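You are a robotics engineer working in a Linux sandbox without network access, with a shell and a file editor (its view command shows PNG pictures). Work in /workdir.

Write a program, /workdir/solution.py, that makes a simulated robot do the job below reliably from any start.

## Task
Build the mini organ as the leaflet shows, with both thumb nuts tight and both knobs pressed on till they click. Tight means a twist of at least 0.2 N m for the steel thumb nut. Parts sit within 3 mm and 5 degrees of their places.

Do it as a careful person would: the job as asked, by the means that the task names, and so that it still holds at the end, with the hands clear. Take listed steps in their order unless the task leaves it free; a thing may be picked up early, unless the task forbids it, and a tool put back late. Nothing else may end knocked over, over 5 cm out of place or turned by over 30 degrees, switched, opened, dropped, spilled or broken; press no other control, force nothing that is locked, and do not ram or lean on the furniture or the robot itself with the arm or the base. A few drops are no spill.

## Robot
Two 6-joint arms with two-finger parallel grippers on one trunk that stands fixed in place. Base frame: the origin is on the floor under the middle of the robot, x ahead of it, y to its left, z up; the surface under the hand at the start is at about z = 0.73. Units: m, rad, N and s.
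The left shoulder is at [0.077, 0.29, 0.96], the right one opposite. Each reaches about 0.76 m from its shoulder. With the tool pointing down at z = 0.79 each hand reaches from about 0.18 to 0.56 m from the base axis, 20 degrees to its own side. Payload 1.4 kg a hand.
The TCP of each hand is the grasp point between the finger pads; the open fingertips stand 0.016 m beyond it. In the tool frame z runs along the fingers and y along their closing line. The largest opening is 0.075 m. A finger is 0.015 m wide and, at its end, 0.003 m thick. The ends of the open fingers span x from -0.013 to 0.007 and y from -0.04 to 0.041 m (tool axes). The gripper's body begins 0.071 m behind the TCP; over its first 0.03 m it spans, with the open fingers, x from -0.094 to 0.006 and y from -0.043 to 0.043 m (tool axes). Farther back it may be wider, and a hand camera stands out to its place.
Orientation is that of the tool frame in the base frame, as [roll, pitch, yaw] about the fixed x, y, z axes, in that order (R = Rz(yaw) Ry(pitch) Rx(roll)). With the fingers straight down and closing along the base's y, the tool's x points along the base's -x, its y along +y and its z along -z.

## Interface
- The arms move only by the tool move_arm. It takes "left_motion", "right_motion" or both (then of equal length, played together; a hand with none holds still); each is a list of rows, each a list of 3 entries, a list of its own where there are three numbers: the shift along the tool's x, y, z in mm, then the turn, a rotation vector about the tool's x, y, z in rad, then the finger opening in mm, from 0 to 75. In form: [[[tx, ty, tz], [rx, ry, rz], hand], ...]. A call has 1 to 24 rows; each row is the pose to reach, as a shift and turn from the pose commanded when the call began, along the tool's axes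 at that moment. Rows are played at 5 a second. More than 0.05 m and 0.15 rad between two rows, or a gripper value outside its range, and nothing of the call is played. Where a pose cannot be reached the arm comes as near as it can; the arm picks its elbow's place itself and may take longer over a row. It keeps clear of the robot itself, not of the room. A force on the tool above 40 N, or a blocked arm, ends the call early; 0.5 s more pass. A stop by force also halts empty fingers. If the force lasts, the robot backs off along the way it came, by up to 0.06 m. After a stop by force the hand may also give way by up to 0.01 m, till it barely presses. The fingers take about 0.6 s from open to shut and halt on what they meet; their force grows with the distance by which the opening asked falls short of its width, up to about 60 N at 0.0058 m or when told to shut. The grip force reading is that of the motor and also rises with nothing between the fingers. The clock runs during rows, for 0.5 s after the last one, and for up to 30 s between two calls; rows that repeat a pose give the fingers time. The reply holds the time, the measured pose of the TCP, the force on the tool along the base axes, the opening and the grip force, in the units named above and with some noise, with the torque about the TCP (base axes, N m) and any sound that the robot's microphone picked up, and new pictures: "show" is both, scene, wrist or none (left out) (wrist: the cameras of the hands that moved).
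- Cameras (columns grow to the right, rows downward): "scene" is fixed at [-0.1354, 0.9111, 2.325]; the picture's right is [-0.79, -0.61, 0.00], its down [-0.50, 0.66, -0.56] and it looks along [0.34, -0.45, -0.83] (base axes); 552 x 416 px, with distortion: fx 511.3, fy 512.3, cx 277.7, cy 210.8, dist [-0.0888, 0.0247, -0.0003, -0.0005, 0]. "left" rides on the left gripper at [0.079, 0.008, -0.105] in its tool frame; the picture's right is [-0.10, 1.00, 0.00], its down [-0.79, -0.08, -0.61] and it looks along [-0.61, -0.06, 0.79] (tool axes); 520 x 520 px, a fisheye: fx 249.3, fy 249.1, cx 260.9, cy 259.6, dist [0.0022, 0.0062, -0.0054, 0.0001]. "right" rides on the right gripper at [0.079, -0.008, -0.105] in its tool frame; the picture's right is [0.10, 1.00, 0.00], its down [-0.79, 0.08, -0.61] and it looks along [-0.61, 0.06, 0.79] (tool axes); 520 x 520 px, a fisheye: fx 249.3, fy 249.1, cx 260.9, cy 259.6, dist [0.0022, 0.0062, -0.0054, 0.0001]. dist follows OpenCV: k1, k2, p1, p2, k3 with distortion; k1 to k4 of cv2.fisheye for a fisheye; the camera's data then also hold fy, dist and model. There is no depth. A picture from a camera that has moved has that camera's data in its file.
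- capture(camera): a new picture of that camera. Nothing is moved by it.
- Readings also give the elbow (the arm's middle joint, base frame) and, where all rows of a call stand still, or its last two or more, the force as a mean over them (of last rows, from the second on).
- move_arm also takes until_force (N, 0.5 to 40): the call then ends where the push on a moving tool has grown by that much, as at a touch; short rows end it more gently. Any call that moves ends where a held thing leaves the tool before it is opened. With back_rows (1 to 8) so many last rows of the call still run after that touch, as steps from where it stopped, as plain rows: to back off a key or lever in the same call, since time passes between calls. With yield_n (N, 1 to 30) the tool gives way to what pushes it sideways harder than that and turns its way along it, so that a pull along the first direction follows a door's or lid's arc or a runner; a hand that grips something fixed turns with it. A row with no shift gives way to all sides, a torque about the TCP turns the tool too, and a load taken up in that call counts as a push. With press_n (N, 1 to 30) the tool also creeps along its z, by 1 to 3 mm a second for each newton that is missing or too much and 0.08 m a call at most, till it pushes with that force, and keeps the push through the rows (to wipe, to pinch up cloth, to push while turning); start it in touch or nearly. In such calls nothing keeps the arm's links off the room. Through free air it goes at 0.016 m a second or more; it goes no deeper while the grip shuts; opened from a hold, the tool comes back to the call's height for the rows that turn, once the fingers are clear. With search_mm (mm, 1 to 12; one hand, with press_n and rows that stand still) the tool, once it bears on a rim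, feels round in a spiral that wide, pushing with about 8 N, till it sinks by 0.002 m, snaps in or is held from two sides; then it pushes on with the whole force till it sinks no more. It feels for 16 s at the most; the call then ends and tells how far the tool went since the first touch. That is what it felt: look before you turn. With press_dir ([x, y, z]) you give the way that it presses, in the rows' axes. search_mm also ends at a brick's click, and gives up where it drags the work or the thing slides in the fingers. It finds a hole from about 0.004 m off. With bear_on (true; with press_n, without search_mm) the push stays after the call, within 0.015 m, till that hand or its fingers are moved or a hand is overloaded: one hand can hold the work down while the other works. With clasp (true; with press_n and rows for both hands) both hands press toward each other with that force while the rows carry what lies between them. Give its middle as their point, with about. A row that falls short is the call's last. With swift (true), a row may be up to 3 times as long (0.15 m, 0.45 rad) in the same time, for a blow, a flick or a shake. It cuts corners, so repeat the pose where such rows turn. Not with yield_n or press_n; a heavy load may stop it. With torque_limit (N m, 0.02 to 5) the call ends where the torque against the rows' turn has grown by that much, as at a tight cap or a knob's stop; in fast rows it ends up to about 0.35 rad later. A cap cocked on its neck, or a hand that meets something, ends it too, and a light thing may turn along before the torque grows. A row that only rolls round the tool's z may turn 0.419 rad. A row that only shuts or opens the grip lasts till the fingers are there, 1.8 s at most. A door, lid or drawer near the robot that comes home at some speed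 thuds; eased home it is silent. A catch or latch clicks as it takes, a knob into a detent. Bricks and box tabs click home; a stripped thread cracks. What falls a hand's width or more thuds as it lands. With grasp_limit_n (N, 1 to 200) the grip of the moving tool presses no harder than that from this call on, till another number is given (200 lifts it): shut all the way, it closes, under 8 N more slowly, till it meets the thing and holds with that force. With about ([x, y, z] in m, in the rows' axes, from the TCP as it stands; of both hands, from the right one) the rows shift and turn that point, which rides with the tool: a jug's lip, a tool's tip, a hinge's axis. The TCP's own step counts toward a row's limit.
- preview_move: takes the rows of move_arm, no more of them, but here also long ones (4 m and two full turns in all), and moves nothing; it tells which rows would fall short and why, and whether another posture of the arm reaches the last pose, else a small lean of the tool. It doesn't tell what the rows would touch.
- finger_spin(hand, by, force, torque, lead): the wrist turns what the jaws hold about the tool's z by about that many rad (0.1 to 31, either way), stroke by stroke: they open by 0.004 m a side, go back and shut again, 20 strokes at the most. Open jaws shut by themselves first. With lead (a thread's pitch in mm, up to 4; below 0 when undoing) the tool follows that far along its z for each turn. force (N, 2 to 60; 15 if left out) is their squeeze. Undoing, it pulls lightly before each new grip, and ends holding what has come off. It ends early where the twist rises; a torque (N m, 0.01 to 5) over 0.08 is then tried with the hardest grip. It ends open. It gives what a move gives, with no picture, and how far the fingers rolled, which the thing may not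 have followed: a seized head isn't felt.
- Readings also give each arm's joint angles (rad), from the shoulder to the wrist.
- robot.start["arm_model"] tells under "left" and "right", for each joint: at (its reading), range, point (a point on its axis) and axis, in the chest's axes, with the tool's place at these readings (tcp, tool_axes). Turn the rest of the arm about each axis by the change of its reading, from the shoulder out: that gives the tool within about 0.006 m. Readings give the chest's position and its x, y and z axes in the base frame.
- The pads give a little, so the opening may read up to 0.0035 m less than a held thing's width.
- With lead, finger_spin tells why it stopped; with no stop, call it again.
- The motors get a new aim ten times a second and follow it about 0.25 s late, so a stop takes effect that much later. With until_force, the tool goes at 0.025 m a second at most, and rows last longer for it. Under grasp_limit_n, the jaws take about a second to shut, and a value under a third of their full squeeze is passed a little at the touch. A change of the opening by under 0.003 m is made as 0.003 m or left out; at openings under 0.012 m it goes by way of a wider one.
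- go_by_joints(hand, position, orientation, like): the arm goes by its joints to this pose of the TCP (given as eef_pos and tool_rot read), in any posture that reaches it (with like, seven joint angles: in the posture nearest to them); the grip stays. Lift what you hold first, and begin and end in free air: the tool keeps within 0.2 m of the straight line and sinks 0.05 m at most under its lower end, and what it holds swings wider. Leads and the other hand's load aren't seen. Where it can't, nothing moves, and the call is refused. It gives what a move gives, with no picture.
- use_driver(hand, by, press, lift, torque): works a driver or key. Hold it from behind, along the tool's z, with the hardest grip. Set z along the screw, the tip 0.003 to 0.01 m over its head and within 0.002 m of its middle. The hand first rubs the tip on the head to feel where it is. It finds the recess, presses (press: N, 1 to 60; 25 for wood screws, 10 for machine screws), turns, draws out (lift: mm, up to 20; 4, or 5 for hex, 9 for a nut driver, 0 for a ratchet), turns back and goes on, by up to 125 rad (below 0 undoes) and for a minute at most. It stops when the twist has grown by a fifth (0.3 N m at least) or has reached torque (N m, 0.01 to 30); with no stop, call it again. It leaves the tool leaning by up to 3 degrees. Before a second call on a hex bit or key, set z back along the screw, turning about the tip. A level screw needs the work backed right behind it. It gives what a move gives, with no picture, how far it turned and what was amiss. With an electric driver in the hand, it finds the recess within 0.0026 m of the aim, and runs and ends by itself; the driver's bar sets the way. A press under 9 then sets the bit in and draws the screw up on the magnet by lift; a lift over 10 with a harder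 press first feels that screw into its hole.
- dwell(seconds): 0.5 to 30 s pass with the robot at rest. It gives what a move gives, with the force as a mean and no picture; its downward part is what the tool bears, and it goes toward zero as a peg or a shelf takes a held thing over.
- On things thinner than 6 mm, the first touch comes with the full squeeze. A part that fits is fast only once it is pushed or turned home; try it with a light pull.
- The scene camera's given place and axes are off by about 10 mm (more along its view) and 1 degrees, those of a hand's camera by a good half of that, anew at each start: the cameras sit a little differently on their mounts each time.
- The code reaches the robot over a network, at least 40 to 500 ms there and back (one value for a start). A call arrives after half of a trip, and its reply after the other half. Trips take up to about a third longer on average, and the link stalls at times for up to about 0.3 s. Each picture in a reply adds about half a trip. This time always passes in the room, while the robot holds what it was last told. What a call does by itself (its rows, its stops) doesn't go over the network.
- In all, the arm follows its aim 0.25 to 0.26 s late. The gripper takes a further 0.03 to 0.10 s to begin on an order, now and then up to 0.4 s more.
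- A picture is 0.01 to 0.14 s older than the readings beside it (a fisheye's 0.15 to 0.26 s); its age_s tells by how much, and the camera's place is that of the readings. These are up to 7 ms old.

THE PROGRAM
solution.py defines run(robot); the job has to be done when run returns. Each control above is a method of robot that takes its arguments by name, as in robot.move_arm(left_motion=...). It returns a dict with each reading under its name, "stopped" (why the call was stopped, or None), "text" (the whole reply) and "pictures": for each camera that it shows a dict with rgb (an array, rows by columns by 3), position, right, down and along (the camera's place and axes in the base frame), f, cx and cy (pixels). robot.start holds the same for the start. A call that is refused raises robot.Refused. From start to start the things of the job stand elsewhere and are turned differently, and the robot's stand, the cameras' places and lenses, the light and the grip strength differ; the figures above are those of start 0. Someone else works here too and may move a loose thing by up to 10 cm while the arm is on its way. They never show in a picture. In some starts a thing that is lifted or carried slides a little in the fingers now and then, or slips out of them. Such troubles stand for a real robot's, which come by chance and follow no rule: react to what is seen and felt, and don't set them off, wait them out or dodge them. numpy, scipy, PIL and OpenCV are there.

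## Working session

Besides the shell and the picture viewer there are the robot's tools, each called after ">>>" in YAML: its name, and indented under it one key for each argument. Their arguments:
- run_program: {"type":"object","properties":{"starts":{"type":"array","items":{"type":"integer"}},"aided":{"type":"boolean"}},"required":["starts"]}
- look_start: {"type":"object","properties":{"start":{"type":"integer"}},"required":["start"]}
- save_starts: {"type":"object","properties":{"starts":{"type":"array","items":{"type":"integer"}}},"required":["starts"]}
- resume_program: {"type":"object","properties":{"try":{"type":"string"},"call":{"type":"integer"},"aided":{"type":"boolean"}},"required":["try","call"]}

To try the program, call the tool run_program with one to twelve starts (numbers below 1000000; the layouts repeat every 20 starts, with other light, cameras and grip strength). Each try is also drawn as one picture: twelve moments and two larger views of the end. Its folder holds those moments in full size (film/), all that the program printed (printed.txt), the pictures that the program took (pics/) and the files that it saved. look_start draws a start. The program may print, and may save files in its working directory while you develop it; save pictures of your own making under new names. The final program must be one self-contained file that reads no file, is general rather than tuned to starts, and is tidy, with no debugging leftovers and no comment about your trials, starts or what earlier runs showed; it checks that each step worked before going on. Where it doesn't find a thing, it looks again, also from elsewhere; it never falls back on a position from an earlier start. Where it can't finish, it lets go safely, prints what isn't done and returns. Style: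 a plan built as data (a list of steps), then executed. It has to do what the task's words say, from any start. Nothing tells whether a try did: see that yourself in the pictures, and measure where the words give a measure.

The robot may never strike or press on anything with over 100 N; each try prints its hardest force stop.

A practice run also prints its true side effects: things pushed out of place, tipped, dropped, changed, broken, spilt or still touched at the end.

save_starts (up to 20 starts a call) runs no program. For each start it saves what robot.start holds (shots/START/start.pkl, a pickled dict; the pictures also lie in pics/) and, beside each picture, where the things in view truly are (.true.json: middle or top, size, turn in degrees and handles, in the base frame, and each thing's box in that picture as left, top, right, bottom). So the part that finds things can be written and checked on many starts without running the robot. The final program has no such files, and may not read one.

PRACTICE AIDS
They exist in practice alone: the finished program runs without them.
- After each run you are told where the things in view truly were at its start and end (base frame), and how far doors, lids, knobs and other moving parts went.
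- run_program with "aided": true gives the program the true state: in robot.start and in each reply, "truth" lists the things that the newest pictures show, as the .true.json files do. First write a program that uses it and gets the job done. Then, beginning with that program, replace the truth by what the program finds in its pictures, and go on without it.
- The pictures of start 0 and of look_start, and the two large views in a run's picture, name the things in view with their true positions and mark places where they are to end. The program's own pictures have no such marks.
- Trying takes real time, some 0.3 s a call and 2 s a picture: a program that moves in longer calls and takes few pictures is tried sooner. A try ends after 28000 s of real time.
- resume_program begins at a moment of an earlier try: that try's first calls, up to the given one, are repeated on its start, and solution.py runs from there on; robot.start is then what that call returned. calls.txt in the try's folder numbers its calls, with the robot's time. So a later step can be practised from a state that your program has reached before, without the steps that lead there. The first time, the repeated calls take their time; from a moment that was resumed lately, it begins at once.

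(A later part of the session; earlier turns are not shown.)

>>> run_program:
  starts: [192,193,194,195,196,197,198,199,200,201,202,203]

```text
start 192: the program ran to its end; ended at 1300 s after 476 calls; force stops 0; side effects: none; picture: runs/023_start192/film.png
truly, at the start (base frame, m): mini organ case middle [0.385, 0.023, 0.769], turned -90.0 degrees; loose white key middle [0.435, 0.26, 0.746], turned -91.0 degrees; loose white key middle [0.259, 0.26, 0.746], turned -90.0 degrees; loose white key middle [0.436, 0.442, 0.746], turned 94.0 degrees; loose white key middle [0.24, 0.209, 0.746], turned 102.0 degrees; loose white key middle [0.435, 0.315, 0.746], turned -88.0 degrees; loose white key middle [0.435, 0.204, 0.746], turned -89.0 degrees; loose white key middle [0.234, 0.325, 0.746], turned 74.0 degrees; loose white key middle [0.487, 0.364, 0.746], turned 90.0 degrees; loose black key middle [0.236, -0.152, 0.751], turned -92.0 degrees; loose black key middle [0.219, -0.292, 0.751], turned -73.0 degrees; loose black key middle [0.236, -0.248, 0.751], turned -91.0 degrees; loose black key middle [0.229, -0.39, 0.751], turned 91.0 degrees; loose black key middle [0.403, -0.215, 0.751], turned 7.0 degrees; contact strip middle [0.23, 0.023, 0.742], turned -90.0 degrees; encoder circuit board middle [0.342, -0.293, 0.763], turned 92.0 degrees
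truly, at the end (base frame, m): mini organ case middle [0.349, 0.006, 0.769], turned -91.0 degrees; loose white key middle [0.336, 0.088, 0.764], turned -91.0 degrees; loose white key middle [0.334, -0.029, 0.764], turned -90.0 degrees; loose white key middle [0.336, 0.041, 0.764], turned -91.0 degrees; loose white key middle [0.335, 0.018, 0.764], turned -91.0 degrees; loose white key middle [0.336, -0.005, 0.764], turned -90.0 degrees; loose white key middle [0.336, 0.065, 0.764], turned -91.0 degrees; loose white key middle [0.335, -0.052, 0.764], turned -90.0 degrees; loose white key middle [0.335, -0.075, 0.764], turned -90.0 degrees; loose black key middle [0.359, 0.053, 0.769], turned -91.0 degrees; loose black key middle [0.358, -0.017, 0.769], turned -90.0 degrees; loose black key middle [0.358, 0.007, 0.769], turned -90.0 degrees; loose black key middle [0.358, -0.04, 0.769], turned -90.0 degrees; loose black key middle [0.36, 0.077, 0.769], turned -91.0 degrees; top cover middle [0.411, 0.006, 0.785], turned -91.0 degrees; steel thumb nut middle [0.411, 0.112, 0.798], turned -52.0 degrees
The organ is built.

start 193: the program ran to its end; ended at 1209 s after 431 calls; force stops 0; side effects: none; picture: runs/023_start193/film.png
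truly, at the start (base frame, m): mini organ case middle [0.435, 0.023, 0.769], turned -90.0 degrees; loose white key middle [0.485, 0.26, 0.746], turned -91.0 degrees; loose white key middle [0.297, 0.165, 0.746], turned 90.0 degrees; loose white key middle [0.545, 0.423, 0.746], turned -98.0 degrees; loose white key middle [0.309, 0.203, 0.746], turned -88.0 degrees; loose white key middle [0.485, 0.315, 0.746], turned -88.0 degrees; loose white key middle [0.485, 0.204, 0.746], turned -89.0 degrees; loose white key middle [0.271, 0.325, 0.746], turned 162.0 degrees; loose white key middle [0.485, 0.372, 0.746], turned -90.0 degrees; loose black key middle [0.33, -0.141, 0.751], turned -91.0 degrees; loose black key middle [0.286, -0.2, 0.751], turned -89.0 degrees; loose black key middle [0.316, -0.258, 0.751], turned -104.0 degrees; loose black key middle [0.331, -0.308, 0.751], turned -74.0 degrees; loose black key middle [0.267, -0.385, 0.751], turned -32.0 degrees; contact strip middle [0.28, 0.023, 0.742], turned -90.0 degrees; encoder circuit board middle [0.417, -0.183, 0.763], turned -93.0 degrees
truly, at the end (base frame, m): mini organ case middle [0.362, 0.008, 0.769], turned -90.0 degrees; loose white key middle [0.348, 0.09, 0.764], turned -90.0 degrees; loose white key middle [0.348, -0.027, 0.764], turned -90.0 degrees; loose white key middle [0.349, -0.05, 0.764], turned -90.0 degrees; loose white key middle [0.348, 0.02, 0.764], turned -90.0 degrees; loose white key middle [0.348, -0.004, 0.764], turned -90.0 degrees; loose white key middle [0.349, 0.066, 0.764], turned -90.0 degrees; loose white key middle [0.348, 0.043, 0.764], turned -90.0 degrees; loose white key middle [0.348, -0.074, 0.764], turned -90.0 degrees; loose black key middle [0.372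, 0.078, 0.769], turned -90.0 degrees; loose black key middle [0.371, -0.039, 0.769], turned -90.0 degrees; loose black key middle [0.371, 0.055, 0.769], turned -90.0 degrees; loose black key middle [0.372, -0.016, 0.769], turned -90.0 degrees; loose black key middle [0.371, 0.008, 0.769], turned -90.0 degrees; contact strip middle [0.334, 0.009, 0.752], turned -90.0 degrees; encoder circuit board middle [0.434, 0.007, 0.777], turned -90.0 degrees
The organ is built.

start 194: the program ran to its end; ended at 1337 s after 451 calls; force stops 0; side effects: none; picture: runs/023_start194/film.png
truly, at the start (base frame, m): mini organ case middle [0.385, -0.027, 0.769], turned -90.0 degrees; loose white key middle [0.435, 0.21, 0.746], turned -91.0 degrees; loose white key middle [0.259, 0.21, 0.746], turned -90.0 degrees; loose white key middle [0.462, 0.421, 0.742], turned -87.0 degrees; loose white key middle [0.259, 0.154, 0.746], turned -88.0 degrees; loose white key middle [0.435, 0.265, 0.746], turned -88.0 degrees; loose white key middle [0.435, 0.154, 0.746], turned -89.0 degrees; loose white key middle [0.281, 0.289, 0.746], turned -64.0 degrees; loose white key middle [0.498, 0.335, 0.746], turned 89.0 degrees; loose black key middle [0.236, -0.202, 0.751], turned -92.0 degrees; loose black key middle [0.236, -0.25, 0.751], turned -89.0 degrees; loose black key middle [0.236, -0.298, 0.751], turned -91.0 degrees; loose black key middle [0.31, -0.428, 0.751], turned -11.0 degrees; loose black key middle [0.215, -0.425, 0.751], turned 38.0 degrees; contact strip middle [0.231, -0.089, 0.742], turned -110.0 degrees; encoder circuit board middle [0.353, -0.272, 0.763], turned -90.0 degrees
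truly, at the end (base frame, m): mini organ case middle [0.35, -0.004, 0.769], turned -89.0 degrees; loose white key middle [0.336, 0.078, 0.764], turned -89.0 degrees; loose white key middle [0.337, -0.038, 0.764], turned -89.0 degrees; loose white key middle [0.338, -0.062, 0.764], turned -89.0 degrees; loose white key middle [0.336, 0.008, 0.764], turned -89.0 degrees; loose white key middle [0.337, -0.015, 0.764], turned -89.0 degrees; loose white key middle [0.336, 0.055, 0.764], turned -89.0 degrees; loose white key middle [0.337, 0.031, 0.764], turned -89.0 degrees; loose white key middle [0.337, -0.085, 0.764], turned -89.0 degrees; loose black key middle [0.359, 0.043, 0.769], turned -89.0 degrees; loose black key middle [0.36, -0.003, 0.769], turned -90.0 degrees; loose black key middle [0.361, -0.027, 0.769], turned -90.0 degrees; loose black key middle [0.359, 0.067, 0.769], turned -89.0 degrees; loose black key middle [0.361, -0.05, 0.769], turned -89.0 degrees; top cover middle [0.411, -0.002, 0.785], turned -89.0 degrees; steel thumb nut middle [0.41, 0.103, 0.798], turned 104.0 degrees
The organ is built.

start 195: the program ran to its end; ended at 1213 s after 442 calls; force stops 0; side effects: none; picture: runs/023_start195/film.png
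truly, at the start (base frame, m): mini organ case middle [0.535, 0.073, 0.769], turned -90.0 degrees; loose white key middle [0.585, 0.31, 0.746], turned -91.0 degrees; loose white key middle [0.382, 0.303, 0.746], turned -88.0 degrees; loose white key middle [0.577, 0.458, 0.746], turned -88.0 degrees; loose white key middle [0.409, 0.253, 0.746], turned -88.0 degrees; loose white key middle [0.585, 0.365, 0.746], turned -88.0 degrees; loose white key middle [0.585, 0.254, 0.746], turned -89.0 degrees; loose white key middle [0.409, 0.366, 0.746], turned -92.0 degrees; loose white key middle [0.572, 0.409, 0.746], turned -85.0 degrees; loose black key middle [0.412, 0.035, 0.751], turned -6.0 degrees; loose black key middle [0.386, -0.15, 0.751], turned -89.0 degrees; loose black key middle [0.386, -0.198, 0.751], turned -91.0 degrees; loose black key middle [0.386, -0.246, 0.751], turned -88.0 degrees; loose black key middle [0.383, -0.327, 0.751], turned -66.0 degrees; contact strip middle [0.38, 0.073, 0.742], turned -90.0 degrees; encoder circuit board middle [0.511, -0.164, 0.763], turned -100.0 degrees
truly, at the end (base frame, m): mini organ case middle [0.411, -0.002, 0.769], turned -91.0 degrees; loose white key middle [0.397, 0.01, 0.764], turned -91.0 degrees; loose white key middle [0.398, 0.057, 0.764], turned -91.0 degrees; loose white key middle [0.395, -0.061, 0.764], turned -91.0 degrees; loose white key middle [0.398, 0.08, 0.764], turned -91.0 degrees; loose white key middle [0.396, -0.037, 0.764], turned -91.0 degrees; loose white key middle [0.396, -0.014, 0.764], turned -91.0 degrees; loose white key middle [0.397, 0.033, 0.764], turned -91.0 degrees; loose white key middle [0.395, -0.084, 0.764], turned -91.0 degrees; loose black key middle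 [0.421, 0.067, 0.769], turned -91.0 degrees; loose black key middle [0.421, 0.044, 0.769], turned -91.0 degrees; loose black key middle [0.42, -0.003, 0.769], turned -91.0 degrees; loose black key middle [0.419, -0.026, 0.769], turned -91.0 degrees; loose black key middle [0.419, -0.049, 0.769], turned -91.0 degrees; contact strip middle [0.382, -0.001, 0.752], turned -91.0 degrees; encoder circuit board middle [0.482, -0.003, 0.777], turned -91.0 degrees
The organ is built.

start 196: the program ran to its end; ended at 1248 s after 432 calls; force stops 0; side effects: none; picture: runs/023_start196/film.png
truly, at the start (base frame, m): mini organ case middle [0.397, -0.021, 0.769], turned -90.0 degrees; loose white key middle [0.449, 0.216, 0.746], turned -91.0 degrees; loose white key middle [0.273, 0.217, 0.746], turned -90.0 degrees; loose white key middle [0.45, 0.384, 0.746], turned -92.0 degrees; loose white key middle [0.273, 0.16, 0.746], turned -89.0 degrees; loose white key middle [0.449, 0.271, 0.746], turned -89.0 degrees; loose white key middle [0.449, 0.159, 0.746], turned -90.0 degrees; loose white key middle [0.273, 0.273, 0.746], turned -92.0 degrees; loose white key middle [0.45, 0.327, 0.746], turned -90.0 degrees; loose black key middle [0.27, -0.178, 0.751], turned 99.0 degrees; loose black key middle [0.247, -0.243, 0.751], turned -89.0 degrees; loose black key middle [0.246, -0.378, 0.751], turned -105.0 degrees; loose black key middle [0.257, -0.449, 0.751], turned -124.0 degrees; loose black key middle [0.389, -0.412, 0.751], turned -1.0 degrees; contact strip middle [0.224, -0.044, 0.742], turned -81.0 degrees; encoder circuit board middle [0.325, -0.311, 0.763], turned -94.0 degrees
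truly, at the end (base frame, m): mini organ case middle [0.369, -0.005, 0.769], turned -90.0 degrees; loose white key middle [0.355, 0.077, 0.764], turned -90.0 degrees; loose white key middle [0.355, -0.039, 0.764], turned -90.0 degrees; loose white key middle [0.356, 0.03, 0.764], turned -89.0 degrees; loose white key middle [0.356, 0.007, 0.764], turned -90.0 degrees; loose white key middle [0.355, 0.054, 0.764], turned -90.0 degrees; loose white key middle [0.355, -0.017, 0.764], turned -90.0 degrees; loose white key middle [0.355, -0.063, 0.764], turned -90.0 degrees; loose white key middle [0.355, -0.086, 0.764], turned -90.0 degrees; loose black key middle [0.378, 0.042, 0.769], turned -90.0 degrees; loose black key middle [0.379, -0.028, 0.769], turned -90.0 degrees; loose black key middle [0.378, -0.051, 0.769], turned -90.0 degrees; loose black key middle [0.379, -0.005, 0.769], turned -90.0 degrees; loose black key middle [0.379, 0.066, 0.769], turned -90.0 degrees; encoder circuit board middle [0.441, -0.004, 0.777], turned -90.0 degrees; top cover middle [0.43, -0.005, 0.785], turned -90.0 degrees
The organ is built.

start 197: the program ran to its end; ended at 1319 s after 466 calls; force stops 0; side effects: none; picture: runs/023_start197/film.png
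truly, at the start (base frame, m): mini organ case middle [0.485, 0.073, 0.769], turned -90.0 degrees; loose white key middle [0.535, 0.31, 0.746], turned -91.0 degrees; loose white key middle [0.359, 0.31, 0.746], turned -90.0 degrees; loose white key middle [0.535, 0.478, 0.746], turned -92.0 degrees; loose white key middle [0.336, 0.231, 0.746], turned -81.0 degrees; loose white key middle [0.535, 0.365, 0.746], turned -88.0 degrees; loose white key middle [0.535, 0.254, 0.746], turned -89.0 degrees; loose white key middle [0.31, 0.44, 0.746], turned 8.0 degrees; loose white key middle [0.535, 0.422, 0.746], turned -90.0 degrees; loose black key middle [0.336, -0.102, 0.751], turned -92.0 degrees; loose black key middle [0.336, -0.15, 0.751], turned -89.0 degrees; loose black key middle [0.336, -0.198, 0.751], turned -91.0 degrees; loose black key middle [0.31, -0.283, 0.751], turned 35.0 degrees; loose black key middle [0.413, -0.23, 0.751], turned 1.0 degrees; contact strip middle [0.311, 0.057, 0.742], turned -104.0 degrees; encoder circuit board middle [0.498, -0.185, 0.763], turned -102.0 degrees
truly, at the end (base frame, m): mini organ case middle [0.361, 0.073, 0.769], turned -91.0 degrees; loose white key middle [0.348, 0.085, 0.764], turned -90.0 degrees; loose white key middle [0.348, 0.131, 0.764], turned -91.0 degrees; loose white key middle [0.346, 0.015, 0.764], turned -91.0 degrees; loose white key middle [0.349, 0.154, 0.764], turned -91.0 degrees; loose white key middle [0.347, 0.038, 0.764], turned -91.0 degrees; loose white key middle [0.347, 0.061, 0.764], turned -91.0 degrees; loose white key middle [0.348, 0.108, 0.764], turned -91.0 degrees; loose white key middle [0.346, -0.009, 0.764], turned -91.0 degrees; loose black key middle [0.372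, 0.143, 0.769], turned -91.0 degrees; loose black key middle [0.371, 0.073, 0.769], turned -90.0 degrees; loose black key middle [0.371, 0.05, 0.769], turned -91.0 degrees; loose black key middle [0.37, 0.027, 0.769], turned -91.0 degrees; loose black key middle [0.372, 0.119, 0.769], turned -91.0 degrees; encoder circuit board middle [0.434, 0.071, 0.777], turned -91.0 degrees; top cover middle [0.423, 0.073, 0.785], turned -91.0 degrees
Trouble with "put the cover on": the cover does not go on
The organ is built.

start 198: the program ran to its end; ended at 1605 s after 516 calls; force stops 0; side effects: none; picture: runs/023_start198/film.png
truly, at the start (base frame, m): mini organ case middle [0.535, 0.073, 0.769], turned -90.0 degrees; loose white key middle [0.585, 0.31, 0.746], turned -91.0 degrees; loose white key middle [0.427, 0.538, 0.74], turned 4.0 degrees; loose white key middle [0.585, 0.478, 0.746], turned -92.0 degrees; loose white key middle [0.409, 0.253, 0.746], turned -88.0 degrees; loose white key middle [0.585, 0.365, 0.746], turned -88.0 degrees; loose white key middle [0.585, 0.254, 0.746], turned -89.0 degrees; loose white key middle [0.384, 0.358, 0.746], turned 93.0 degrees; loose white key middle [0.585, 0.422, 0.746], turned -90.0 degrees; loose black key middle [0.371, -0.08, 0.751], turned -130.0 degrees; loose black key middle [0.386, -0.15, 0.751], turned -89.0 degrees; loose black key middle [0.385, -0.207, 0.751], turned 56.0 degrees; loose black key middle [0.403, -0.346, 0.751], turned -113.0 degrees; loose black key middle [0.386, -0.294, 0.751], turned -90.0 degrees; contact strip middle [0.38, 0.073, 0.742], turned -90.0 degrees; encoder circuit board middle [0.503, -0.172, 0.763], turned -90.0 degrees
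truly, at the end (base frame, m): mini organ case middle [0.411, 0.007, 0.769], turned -91.0 degrees; loose white key middle [0.397, 0.019, 0.764], turned -90.0 degrees; loose white key middle [0.396, -0.028, 0.764], turned -90.0 degrees; loose white key middle [0.397, -0.051, 0.764], turned -90.0 degrees; loose white key middle [0.399, 0.089, 0.764], turned -91.0 degrees; loose white key middle [0.397, -0.005, 0.764], turned -91.0 degrees; loose white key middle [0.398, 0.065, 0.764], turned -91.0 degrees; loose white key middle [0.398, 0.042, 0.764], turned -91.0 degrees; loose white key middle [0.397, -0.075, 0.764], turned -91.0 degrees; loose black key middle [0.42, -0.039, 0.769], turned -91.0 degrees; loose black key middle [0.422, 0.077, 0.769], turned -91.0 degrees; loose black key middle [0.42, -0.017, 0.769], turned -90.0 degrees; loose black key middle [0.421, 0.007, 0.769], turned -91.0 degrees; loose black key middle [0.422, 0.054, 0.769], turned -91.0 degrees; contact strip middle [0.383, 0.008, 0.752], turned -91.0 degrees; encoder circuit board middle [0.483, 0.006, 0.777], turned -91.0 degrees
The organ is built.

start 199: the program ran to its end; ended at 1332 s after 486 calls; force stops 0; side effects: none; picture: runs/023_start199/film.png
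truly, at the start (base frame, m): mini organ case middle [0.487, 0.026, 0.769], turned -91.0 degrees; loose white key middle [0.54, 0.262, 0.746], turned -92.0 degrees; loose white key middle [0.364, 0.265, 0.746], turned -91.0 degrees; loose white key middle [0.62, 0.43, 0.746], turned 97.0 degrees; loose white key middle [0.363, 0.208, 0.746], turned -89.0 degrees; loose white key middle [0.541, 0.317, 0.746], turned -89.0 degrees; loose white key middle [0.539, 0.206, 0.746], turned -90.0 degrees; loose white key middle [0.363, 0.331, 0.746], turned 93.0 degrees; loose white key middle [0.676, 0.324, 0.738], turned -28.0 degrees; loose black key middle [0.273, 0.015, 0.751], turned 171.0 degrees; loose black key middle [0.379, -0.28, 0.751], turned -82.0 degrees; loose black key middle [0.305, -0.195, 0.751], turned 116.0 degrees; loose black key middle [0.426, -0.406, 0.751], turned -87.0 degrees; loose black key middle [0.347, -0.366, 0.751], turned 162.0 degrees; contact strip middle [0.332, 0.028, 0.742], turned -91.0 degrees; encoder circuit board middle [0.451, -0.219, 0.763], turned -91.0 degrees
truly, at the end (base frame, m): mini organ case middle [0.365, 0.012, 0.769], turned -91.0 degrees; loose white key middle [0.351, 0.024, 0.764], turned -91.0 degrees; loose white key middle [0.352, 0.07, 0.764], turned -91.0 degrees; loose white key middle [0.35, -0.047, 0.764], turned -91.0 degrees; loose white key middle [0.352, 0.094, 0.764], turned -91.0 degrees; loose white key middle [0.351, 0.001, 0.764], turned -91.0 degrees; loose white key middle [0.351, -0.023, 0.764], turned -90.0 degrees; loose white key middle [0.352, 0.047, 0.764], turned -91.0 degrees; loose white key middle [0.349, -0.07, 0.764], turned -91.0 degrees; loose black key middle [0.374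, -0.012, 0.769], turned -91.0 degrees; loose black key middle [0.375, 0.082, 0.769], turned -91.0 degrees; loose black key middle [0.374, -0.035, 0.769], turned -91.0 degrees; loose black key middle [0.374, 0.012, 0.769], turned -91.0 degrees; loose black key middle [0.375, 0.058, 0.769], turned -91.0 degrees; top cover middle [0.427, 0.011, 0.785], turned -91.0 degrees; steel thumb nut middle [0.427, 0.117, 0.798], turned 42.0 degrees
The organ is built.

start 200: the program ran to its end; ended at 1394 s after 435 calls; force stops 0; side effects: none; picture: runs/023_start200/film.png
truly, at the start (base frame, m): mini organ case middle [0.494, 0.024, 0.769], turned -89.0 degrees; loose white key middle [0.542, 0.262, 0.746], turned -90.0 degrees; loose white key middle [0.366, 0.26, 0.746], turned -89.0 degrees; loose white key middle [0.581, 0.465, 0.746], turned -78.0 degrees; loose white key middle [0.366, 0.203, 0.746], turned -88.0 degrees; loose white key middle [0.541, 0.317, 0.746], turned -88.0 degrees; loose white key middle [0.556, 0.225, 0.746], turned 91.0 degrees; loose white key middle [0.338, 0.302, 0.746], turned -94.0 degrees; loose white key middle [0.541, 0.393, 0.746], turned 92.0 degrees; loose black key middle [0.35, -0.122, 0.751], turned -139.0 degrees; loose black key middle [0.348, -0.2, 0.751], turned -88.0 degrees; loose black key middle [0.342, -0.336, 0.751], turned -92.0 degrees; loose black key middle [0.349, -0.296, 0.751], turned -87.0 degrees; loose black key middle [0.444, -0.41, 0.751], turned -89.0 degrees; contact strip middle [0.357, 0.026, 0.742], turned -77.0 degrees; encoder circuit board middle [0.465, -0.221, 0.763], turned -89.0 degrees
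truly, at the end (base frame, m): mini organ case middle [0.371, 0.048, 0.769], turned -90.0 degrees; loose white key middle [0.356, 0.06, 0.764], turned -89.0 degrees; loose white key middle [0.356, 0.106, 0.764], turned -90.0 degrees; loose white key middle [0.357, -0.01, 0.764], turned -89.0 degrees; loose white key middle [0.355, 0.129, 0.764], turned -89.0 degrees; loose white key middle [0.357, 0.036, 0.764], turned -89.0 degrees; loose white key middle [0.357, 0.012, 0.764], turned -89.0 degrees; loose white key middle [0.356, 0.083, 0.764], turned -89.0 degrees; loose white key middle [0.357, -0.034, 0.764], turned -89.0 degrees; loose black key middle [0.379, 0.118, 0.769], turned -90.0 degrees; loose black key middle [0.379, 0.095, 0.769], turned -89.0 degrees; loose black key middle [0.38, 0.048, 0.769], turned -90.0 degrees; loose black key middle [0.38, 0.025, 0.769], turned -90.0 degrees; loose black key middle [0.381, 0.001, 0.769], turned -89.0 degrees; contact strip middle [0.342, 0.049, 0.752], turned -90.0 degrees; encoder circuit board middle [0.443, 0.049, 0.777], turned -90.0 degrees
The organ is built.

start 201: the program ran to its end; ended at 1581 s after 527 calls; force stops 0; side effects: none; picture: runs/023_start201/film.png
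truly, at the start (base frame, m): mini organ case middle [0.393, 0.077, 0.769], turned -90.0 degrees; loose white key middle [0.443, 0.314, 0.746], turned -91.0 degrees; loose white key middle [0.267, 0.314, 0.746], turned -90.0 degrees; loose white key middle [0.515, 0.482, 0.746], turned -72.0 degrees; loose white key middle [0.206, 0.182, 0.746], turned 180.0 degrees; loose white key middle [0.542, 0.367, 0.745], turned 96.0 degrees; loose white key middle [0.443, 0.258, 0.746], turned -89.0 degrees; loose white key middle [0.267, 0.371, 0.746], turned -92.0 degrees; loose white key middle [0.399, 0.421, 0.746], turned 165.0 degrees; loose black key middle [0.27, -0.086, 0.751], turned -93.0 degrees; loose black key middle [0.243, -0.145, 0.751], turned -89.0 degrees; loose black key middle [0.243, -0.194, 0.751], turned -91.0 degrees; loose black key middle [0.28, -0.239, 0.751], turned 106.0 degrees; loose black key middle [0.217, -0.335, 0.751], turned -48.0 degrees; contact strip middle [0.238, 0.077, 0.742], turned -90.0 degrees; encoder circuit board middle [0.36, -0.168, 0.763], turned -90.0 degrees
truly, at the end (base frame, m): mini organ case middle [0.368, 0.068, 0.769], turned -92.0 degrees; loose white key middle [0.356, 0.15, 0.764], turned -92.0 degrees; loose white key middle [0.354, 0.057, 0.764], turned -92.0 degrees; loose white key middle [0.355, 0.103, 0.764], turned -91.0 degrees; loose white key middle [0.354, 0.079, 0.764], turned -92.0 degrees; loose white key middle [0.353, 0.034, 0.764], turned -91.0 degrees; loose white key middle [0.355, 0.126, 0.764], turned -91.0 degrees; loose white key middle [0.352, 0.01, 0.764], turned -91.0 degrees; loose white key middle [0.352, -0.014, 0.764], turned -92.0 degrees; loose black key middle [0.378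, 0.138, 0.769], turned -92.0 degrees; loose black key middle [0.378, 0.068, 0.769], turned -92.0 degrees; loose black key middle [0.376, 0.045, 0.769], turned -91.0 degrees; loose black key middle [0.379, 0.114, 0.769], turned -92.0 degrees; loose black key middle [0.376, 0.021, 0.769], turned -91.0 degrees; top cover middle [0.429, 0.067, 0.785], turned -91.0 degrees; steel thumb nut middle [0.426, -0.04, 0.798], turned 73.0 degrees
The organ is built.

start 202: the program ran to its end; ended at 1267 s after 466 calls; force stops 0; side effects: none; picture: runs/023_start202/film.png
truly, at the start (base frame, m): mini organ case middle [0.535, 0.023, 0.769], turned -90.0 degrees; loose white key middle [0.585, 0.26, 0.746], turned -91.0 degrees; loose white key middle [0.409, 0.26, 0.746], turned -90.0 degrees; loose white key middle [0.585, 0.428, 0.746], turned -92.0 degrees; loose white key middle [0.409, 0.203, 0.746], turned -88.0 degrees; loose white key middle [0.585, 0.315, 0.746], turned -88.0 degrees; loose white key middle [0.585, 0.204, 0.746], turned -89.0 degrees; loose white key middle [0.416, 0.315, 0.746], turned 76.0 degrees; loose white key middle [0.585, 0.372, 0.746], turned -90.0 degrees; loose black key middle [0.386, -0.152, 0.751], turned -92.0 degrees; loose black key middle [0.386, -0.2, 0.751], turned -89.0 degrees; loose black key middle [0.4, -0.247, 0.751], turned -105.0 degrees; loose black key middle [0.408, -0.328, 0.751], turned -112.0 degrees; loose black key middle [0.364, -0.397, 0.751], turned -83.0 degrees; contact strip middle [0.383, 0.008, 0.742], turned -64.0 degrees; encoder circuit board middle [0.503, -0.222, 0.763], turned -90.0 degrees
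truly, at the end (base frame, m): mini organ case middle [0.411, -0.009, 0.769], turned -91.0 degrees; loose white key middle [0.397, 0.004, 0.764], turned -90.0 degrees; loose white key middle [0.398, 0.05, 0.764], turned -90.0 degrees; loose white key middle [0.397, -0.067, 0.764], turned -90.0 degrees; loose white key middle [0.398, 0.073, 0.764], turned -91.0 degrees; loose white key middle [0.398, -0.02, 0.764], turned -91.0 degrees; loose white key middle [0.397, -0.043, 0.764], turned -90.0 degrees; loose white key middle [0.398, 0.026, 0.764], turned -90.0 degrees; loose white key middle [0.397, -0.09, 0.764], turned -90.0 degrees; loose black key middle [0.421, 0.038, 0.769], turned -90.0 degrees; loose black key middle [0.42, -0.009, 0.769], turned -91.0 degrees; loose black key middle [0.421, 0.061, 0.769], turned -90.0 degrees; loose black key middle [0.42, -0.032, 0.769], turned -90.0 degrees; loose black key middle [0.42, -0.056, 0.769], turned -90.0 degrees; contact strip middle [0.383, -0.007, 0.752], turned -91.0 degrees; encoder circuit board middle [0.483, -0.009, 0.777], turned -91.0 degrees
The organ is built.

start 203: the program ran to its end; ended at 1230 s after 462 calls; force stops 0; side effects: none; picture: runs/023_start203/film.png
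truly, at the start (base frame, m): mini organ case middle [0.535, -0.027, 0.769], turned -90.0 degrees; loose white key middle [0.585, 0.21, 0.746], turned -91.0 degrees; loose white key middle [0.409, 0.21, 0.746], turned -90.0 degrees; loose white key middle [0.626, 0.382, 0.746], turned 95.0 degrees; loose white key middle [0.409, 0.153, 0.746], turned -88.0 degrees; loose white key middle [0.668, 0.272, 0.746], turned -90.0 degrees; loose white key middle [0.585, 0.154, 0.746], turned -89.0 degrees; loose white key middle [0.403, 0.271, 0.746], turned -82.0 degrees; loose white key middle [0.688, 0.313, 0.745], turned 91.0 degrees; loose black key middle [0.363, -0.197, 0.751], turned -112.0 degrees; loose black key middle [0.551, -0.414, 0.751], turned -11.0 degrees; loose black key middle [0.386, -0.298, 0.751], turned -91.0 degrees; loose black key middle [0.36, -0.38, 0.751], turned -6.0 degrees; loose black key middle [0.438, -0.431, 0.751], turned -10.0 degrees; contact strip middle [0.38, -0.027, 0.742], turned -90.0 degrees; encoder circuit board middle [0.495, -0.261, 0.763], turned -96.0 degrees
truly, at the end (base frame, m): mini organ case middle [0.412, -0.025, 0.769], turned -91.0 degrees; loose white key middle [0.398, -0.013, 0.764], turned -90.0 degrees; loose white key middle [0.399, 0.034, 0.764], turned -90.0 degrees; loose white key middle [0.397, -0.083, 0.764], turned -90.0 degrees; loose white key middle [0.399, 0.057, 0.764], turned -91.0 degrees; loose white key middle [0.397, -0.06, 0.764], turned -90.0 degrees; loose white key middle [0.398, -0.037, 0.764], turned -90.0 degrees; loose white key middle [0.398, 0.01, 0.764], turned -90.0 degrees; loose white key middle [0.397, -0.106, 0.764], turned -91.0 degrees; loose black key middle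 [0.421, 0.045, 0.769], turned -90.0 degrees; loose black key middle [0.421, -0.071, 0.769], turned -91.0 degrees; loose black key middle [0.422, 0.022, 0.769], turned -90.0 degrees; loose black key middle [0.421, -0.025, 0.769], turned -90.0 degrees; loose black key middle [0.422, -0.048, 0.769], turned -90.0 degrees; encoder circuit board middle [0.484, -0.025, 0.777], turned -91.0 degrees; top cover middle [0.473, -0.025, 0.785], turned -91.0 degrees
The organ is built.
```

```bash
cd /workdir; cmp solution.py dev/final_023.py && echo same; ls runs | grep '^023'; ls runs/023_start192 runs/023_start192/film; ls runs/023_start192/pics | tail -8
```

```text
same
023_start192
023_start193
023_start194
023_start195
023_start196
023_start197
023_start198
023_start199
023_start200
023_start201
023_start202
023_start203
runs/023_start192:
calls.txt
film
film.png
pics
printed.txt
solution.py

runs/023_start192/film:
00_0s.png
01_41s.png
02_95s.png
03_140s.png
04_197s.png
05_310s.png
06_437s.png
07_678s.png
08_796s.png
09_934s.png
10_1156s.png
11_1300s.png
523_left.json
523_left.png
528_left.json
528_left.png
530_left.json
530_left.png
531_left.json
531_left.png
```

View /workdir/runs/023_start192/film.png

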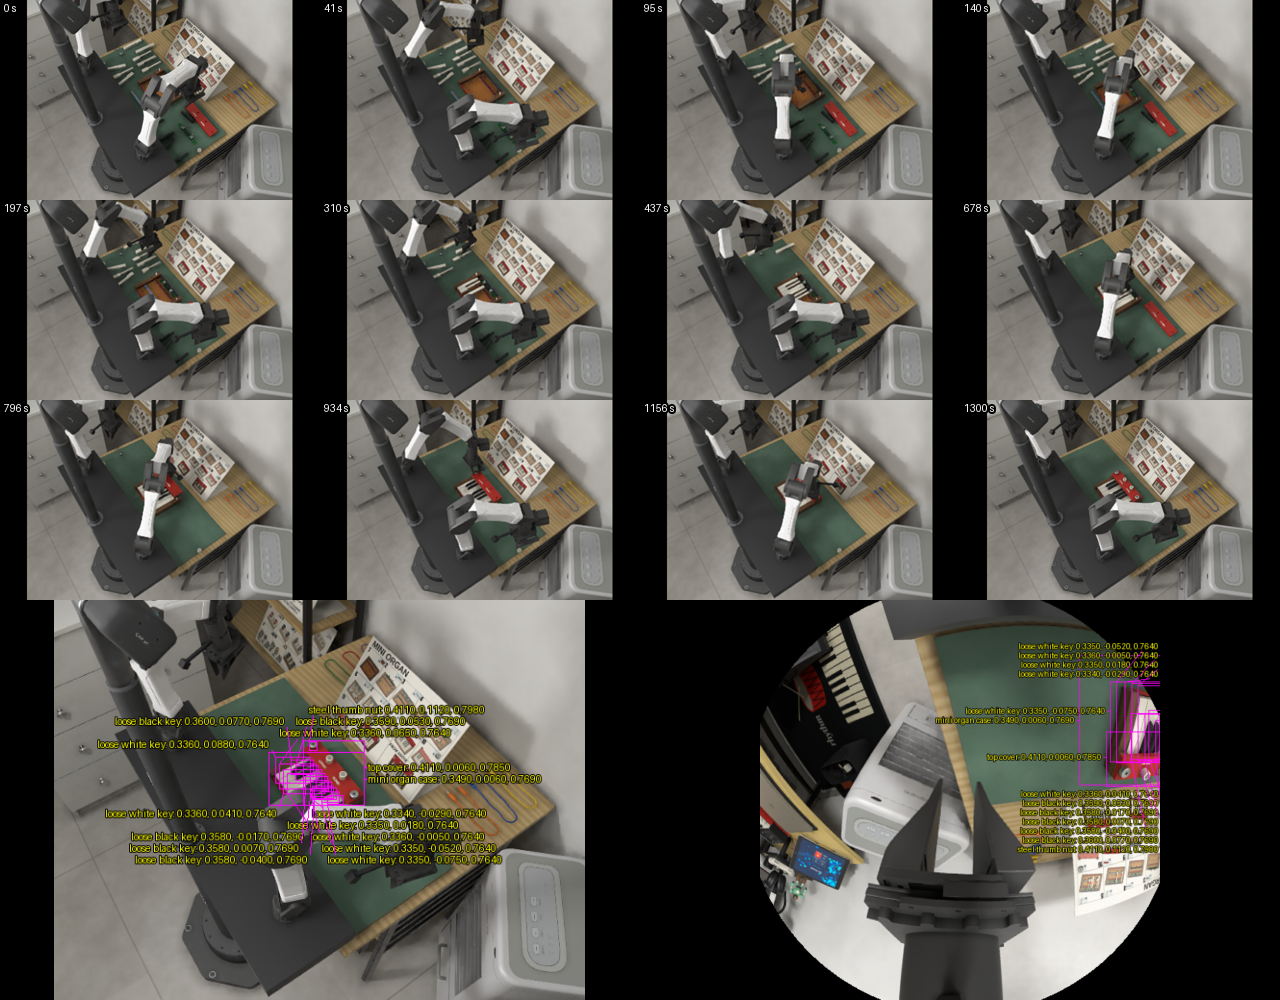

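```bash
cd /workdir; python3 -c "
from PIL import Image
import glob
for s in range(192,204):
    print(s, Image.open(f'runs/023_start{s}/film.png').size, [ (f.split('/')[-1], Image.open(f).size) for f in sorted(glob.glob(f'runs/023_start{s}/film/*'))[-1:]])
"; for s in $(seq 192 203); do echo "== $s"; cat runs/023_start$s/printed.txt | head -20; done
```

```text
192 (1280, 1000) [('11_1300s.png', (640, 400))]
193 (1280, 1000) [('11_1209s.png', (640, 400))]
194 (1280, 1000) [('11_1337s.png', (640, 400))]
195 (1280, 1000) [('11_1213s.png', (640, 400))]
196 (1280, 1000) [('11_1248s.png', (640, 400))]
197 (1280, 1000) [('11_1319s.png', (640, 400))]
198 (1280, 1000) [('11_1605s.png', (640, 400))]
199 (1280, 1000) [('11_1332s.png', (640, 400))]
200 (1280, 1000) [('11_1394s.png', (640, 400))]
201 (1280, 1000) [('11_1581s.png', (640, 400))]
202 (1280, 1000) [('11_1267s.png', (640, 400))]
203 (1280, 1000) [('11_1230s.png', (640, 400))]
== 192
The organ is built.
== 193
The organ is built.
== 194
The organ is built.
== 195
The organ is built.
== 196
The organ is built.
== 197
Trouble with "put the cover on": the cover does not go on
The organ is built.
== 198
The organ is built.
== 199
The organ is built.
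== 200
The organ is built.
== 201
The organ is built.
== 202
The organ is built.
== 203
The organ is built.
```

```bash
cd /workdir; cat > /tmp/m.py <<'E'
from PIL import Image, ImageDraw
import glob, numpy as np, cv2
W,H=420,330
M=Image.new('RGB',(W*4,H*3))
for i,s in enumerate(range(192,204)):
    f=sorted(glob.glob(f'runs/023_start{s}/film/*'))[-1]
    im=Image.open(f).convert('RGB')
    c=im.crop((200,80,440,270)).resize((W,H),Image.LANCZOS)
    ImageDraw.Draw(c).text((4,4),str(s),fill=(255,255,0))
    M.paste(c,((i%4)*W,(i//4)*H))
M.save('/tmp/end_scene.png')
for s in range(192,204):
    fs=sorted(glob.glob(f'runs/023_start{s}/pics/*.png'))
    print(s,[f.split('/')[-1] for f in fs[-5:]])
E
python3 /tmp/m.py; tail -12 runs/023_start192/calls.txt | cut -c1-300
```

```text
192 ['522_left.png', '523_left.png', '528_left.png', '530_left.png', '531_left.png']
193 ['478_right.png', '479_right.png', '480_right.png', '481_right.png', '482_right.png']
194 ['497_left.png', '498_left.png', '504_left.png', '505_left.png', '506_left.png']
195 ['484_right.png', '488_right.png', '489_right.png', '490_right.png', '492_right.png']
196 ['480_right.png', '481_right.png', '482_right.png', '483_right.png', '484_right.png']
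197 ['512_right.png', '516_right.png', '517_right.png', '518_right.png', '519_right.png']
198 ['569_right.png', '570_right.png', '571_right.png', '572_right.png', '573_right.png']
199 ['528_right.png', '533_right.png', '534_right.png', '535_right.png', '536_right.png']
200 ['479_right.png', '484_right.png', '485_right.png', '486_right.png', '488_right.png']
201 ['577_left.png', '581_left.png', '582_left.png', '583_left.png', '585_left.png']
202 ['511_right.png', '512_right.png', '516_right.png', '517_right.png', '518_right.png']
203 ['507_right.png', '510_right.png', '511_right.png', '512_right.png', '514_right.png']
465 1273.2 s move_arm
466 1274.2 s move_arm
467 1276.4 s move_arm
468 1280.0 s move_arm
469 1283.8 s move_arm
470 1285.9 s move_arm
471 1287.7 s move_arm
472 1290.1 s move_arm
473 1292.3 s move_arm
474 1293.3 s move_arm
475 1295.4 s move_arm
476 1300.2 s move_arm
```

View /tmp/end_scene.png

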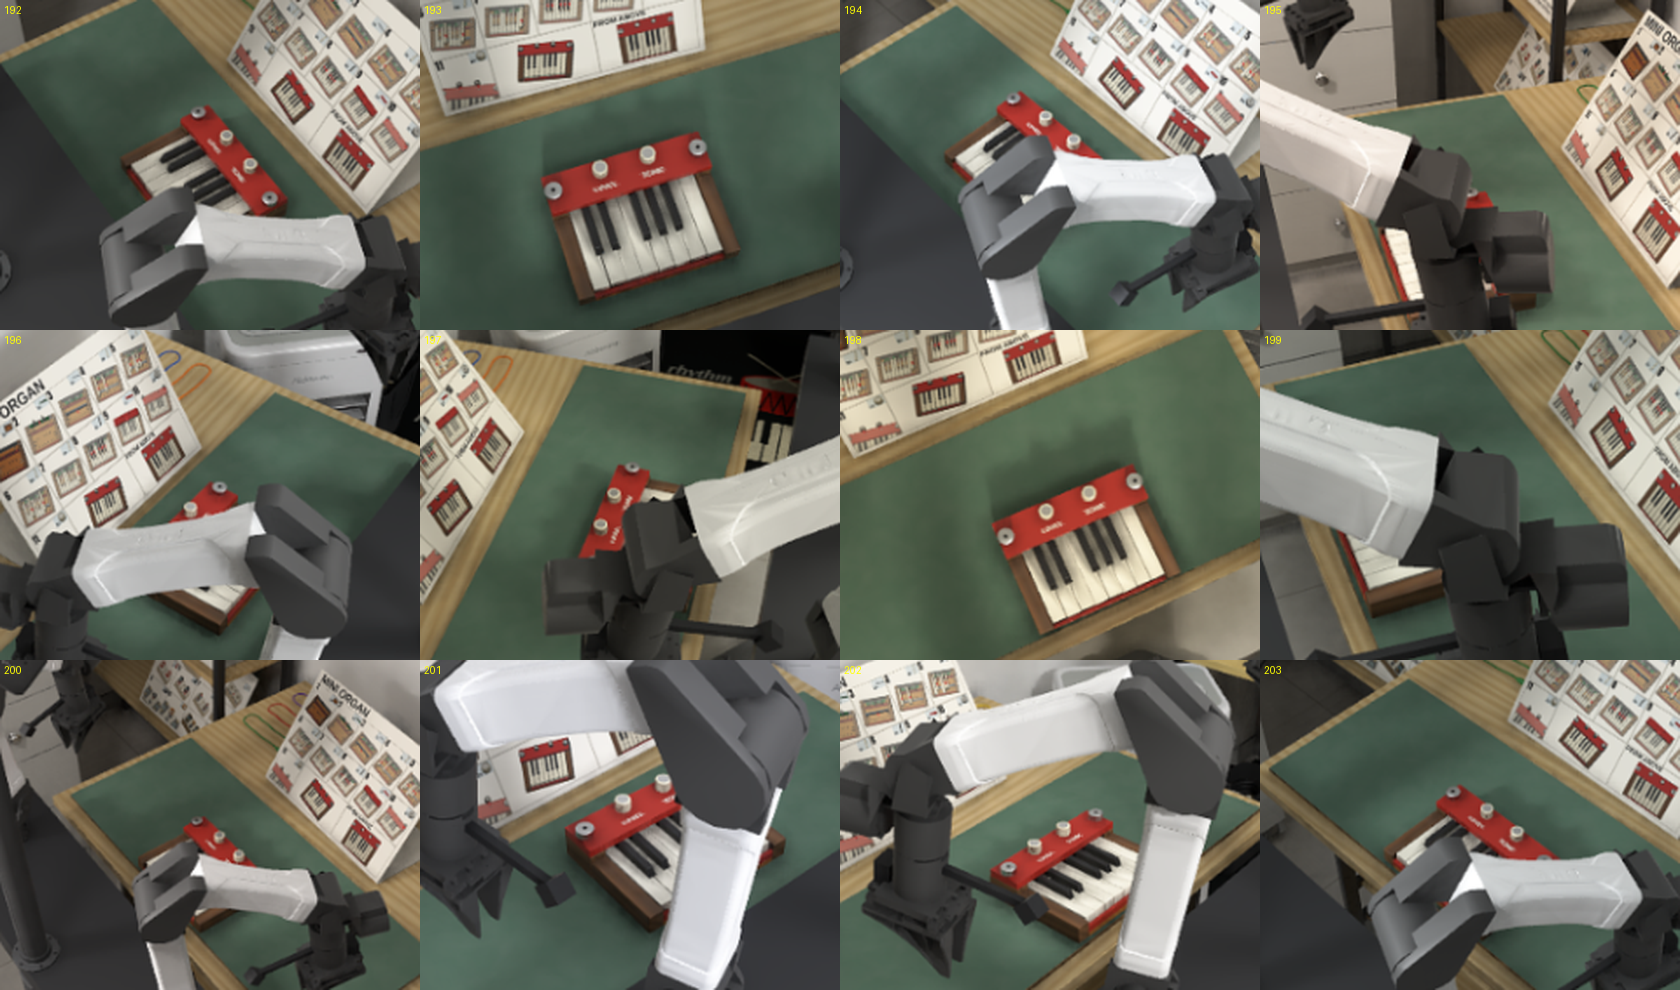

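```bash
cd /workdir; cat > /tmp/m2.py <<'E'
from PIL import Image, ImageDraw
import glob, numpy as np, cv2
W,H=520,520
for k,ss in enumerate([range(192,198),range(198,204)]):
    M=Image.new('RGB',(W*3,H*2))
    for i,s in enumerate(ss):
        f=sorted(glob.glob(f'runs/023_start{s}/pics/*.png'))[-1]
        im=Image.open(f).convert('RGB')
        c=im.crop((110,60,410,360)).resize((W,H),Image.LANCZOS)
        ImageDraw.Draw(c).text((4,4),str(s)+' '+f.split('/')[-1],fill=(255,255,0))
        M.paste(c,((i%3)*W,(i//3)*H))
    M.save(f'/tmp/end_wrist{k}.png')
E
python3 /tmp/m2.py
```

```text
(no output)
```

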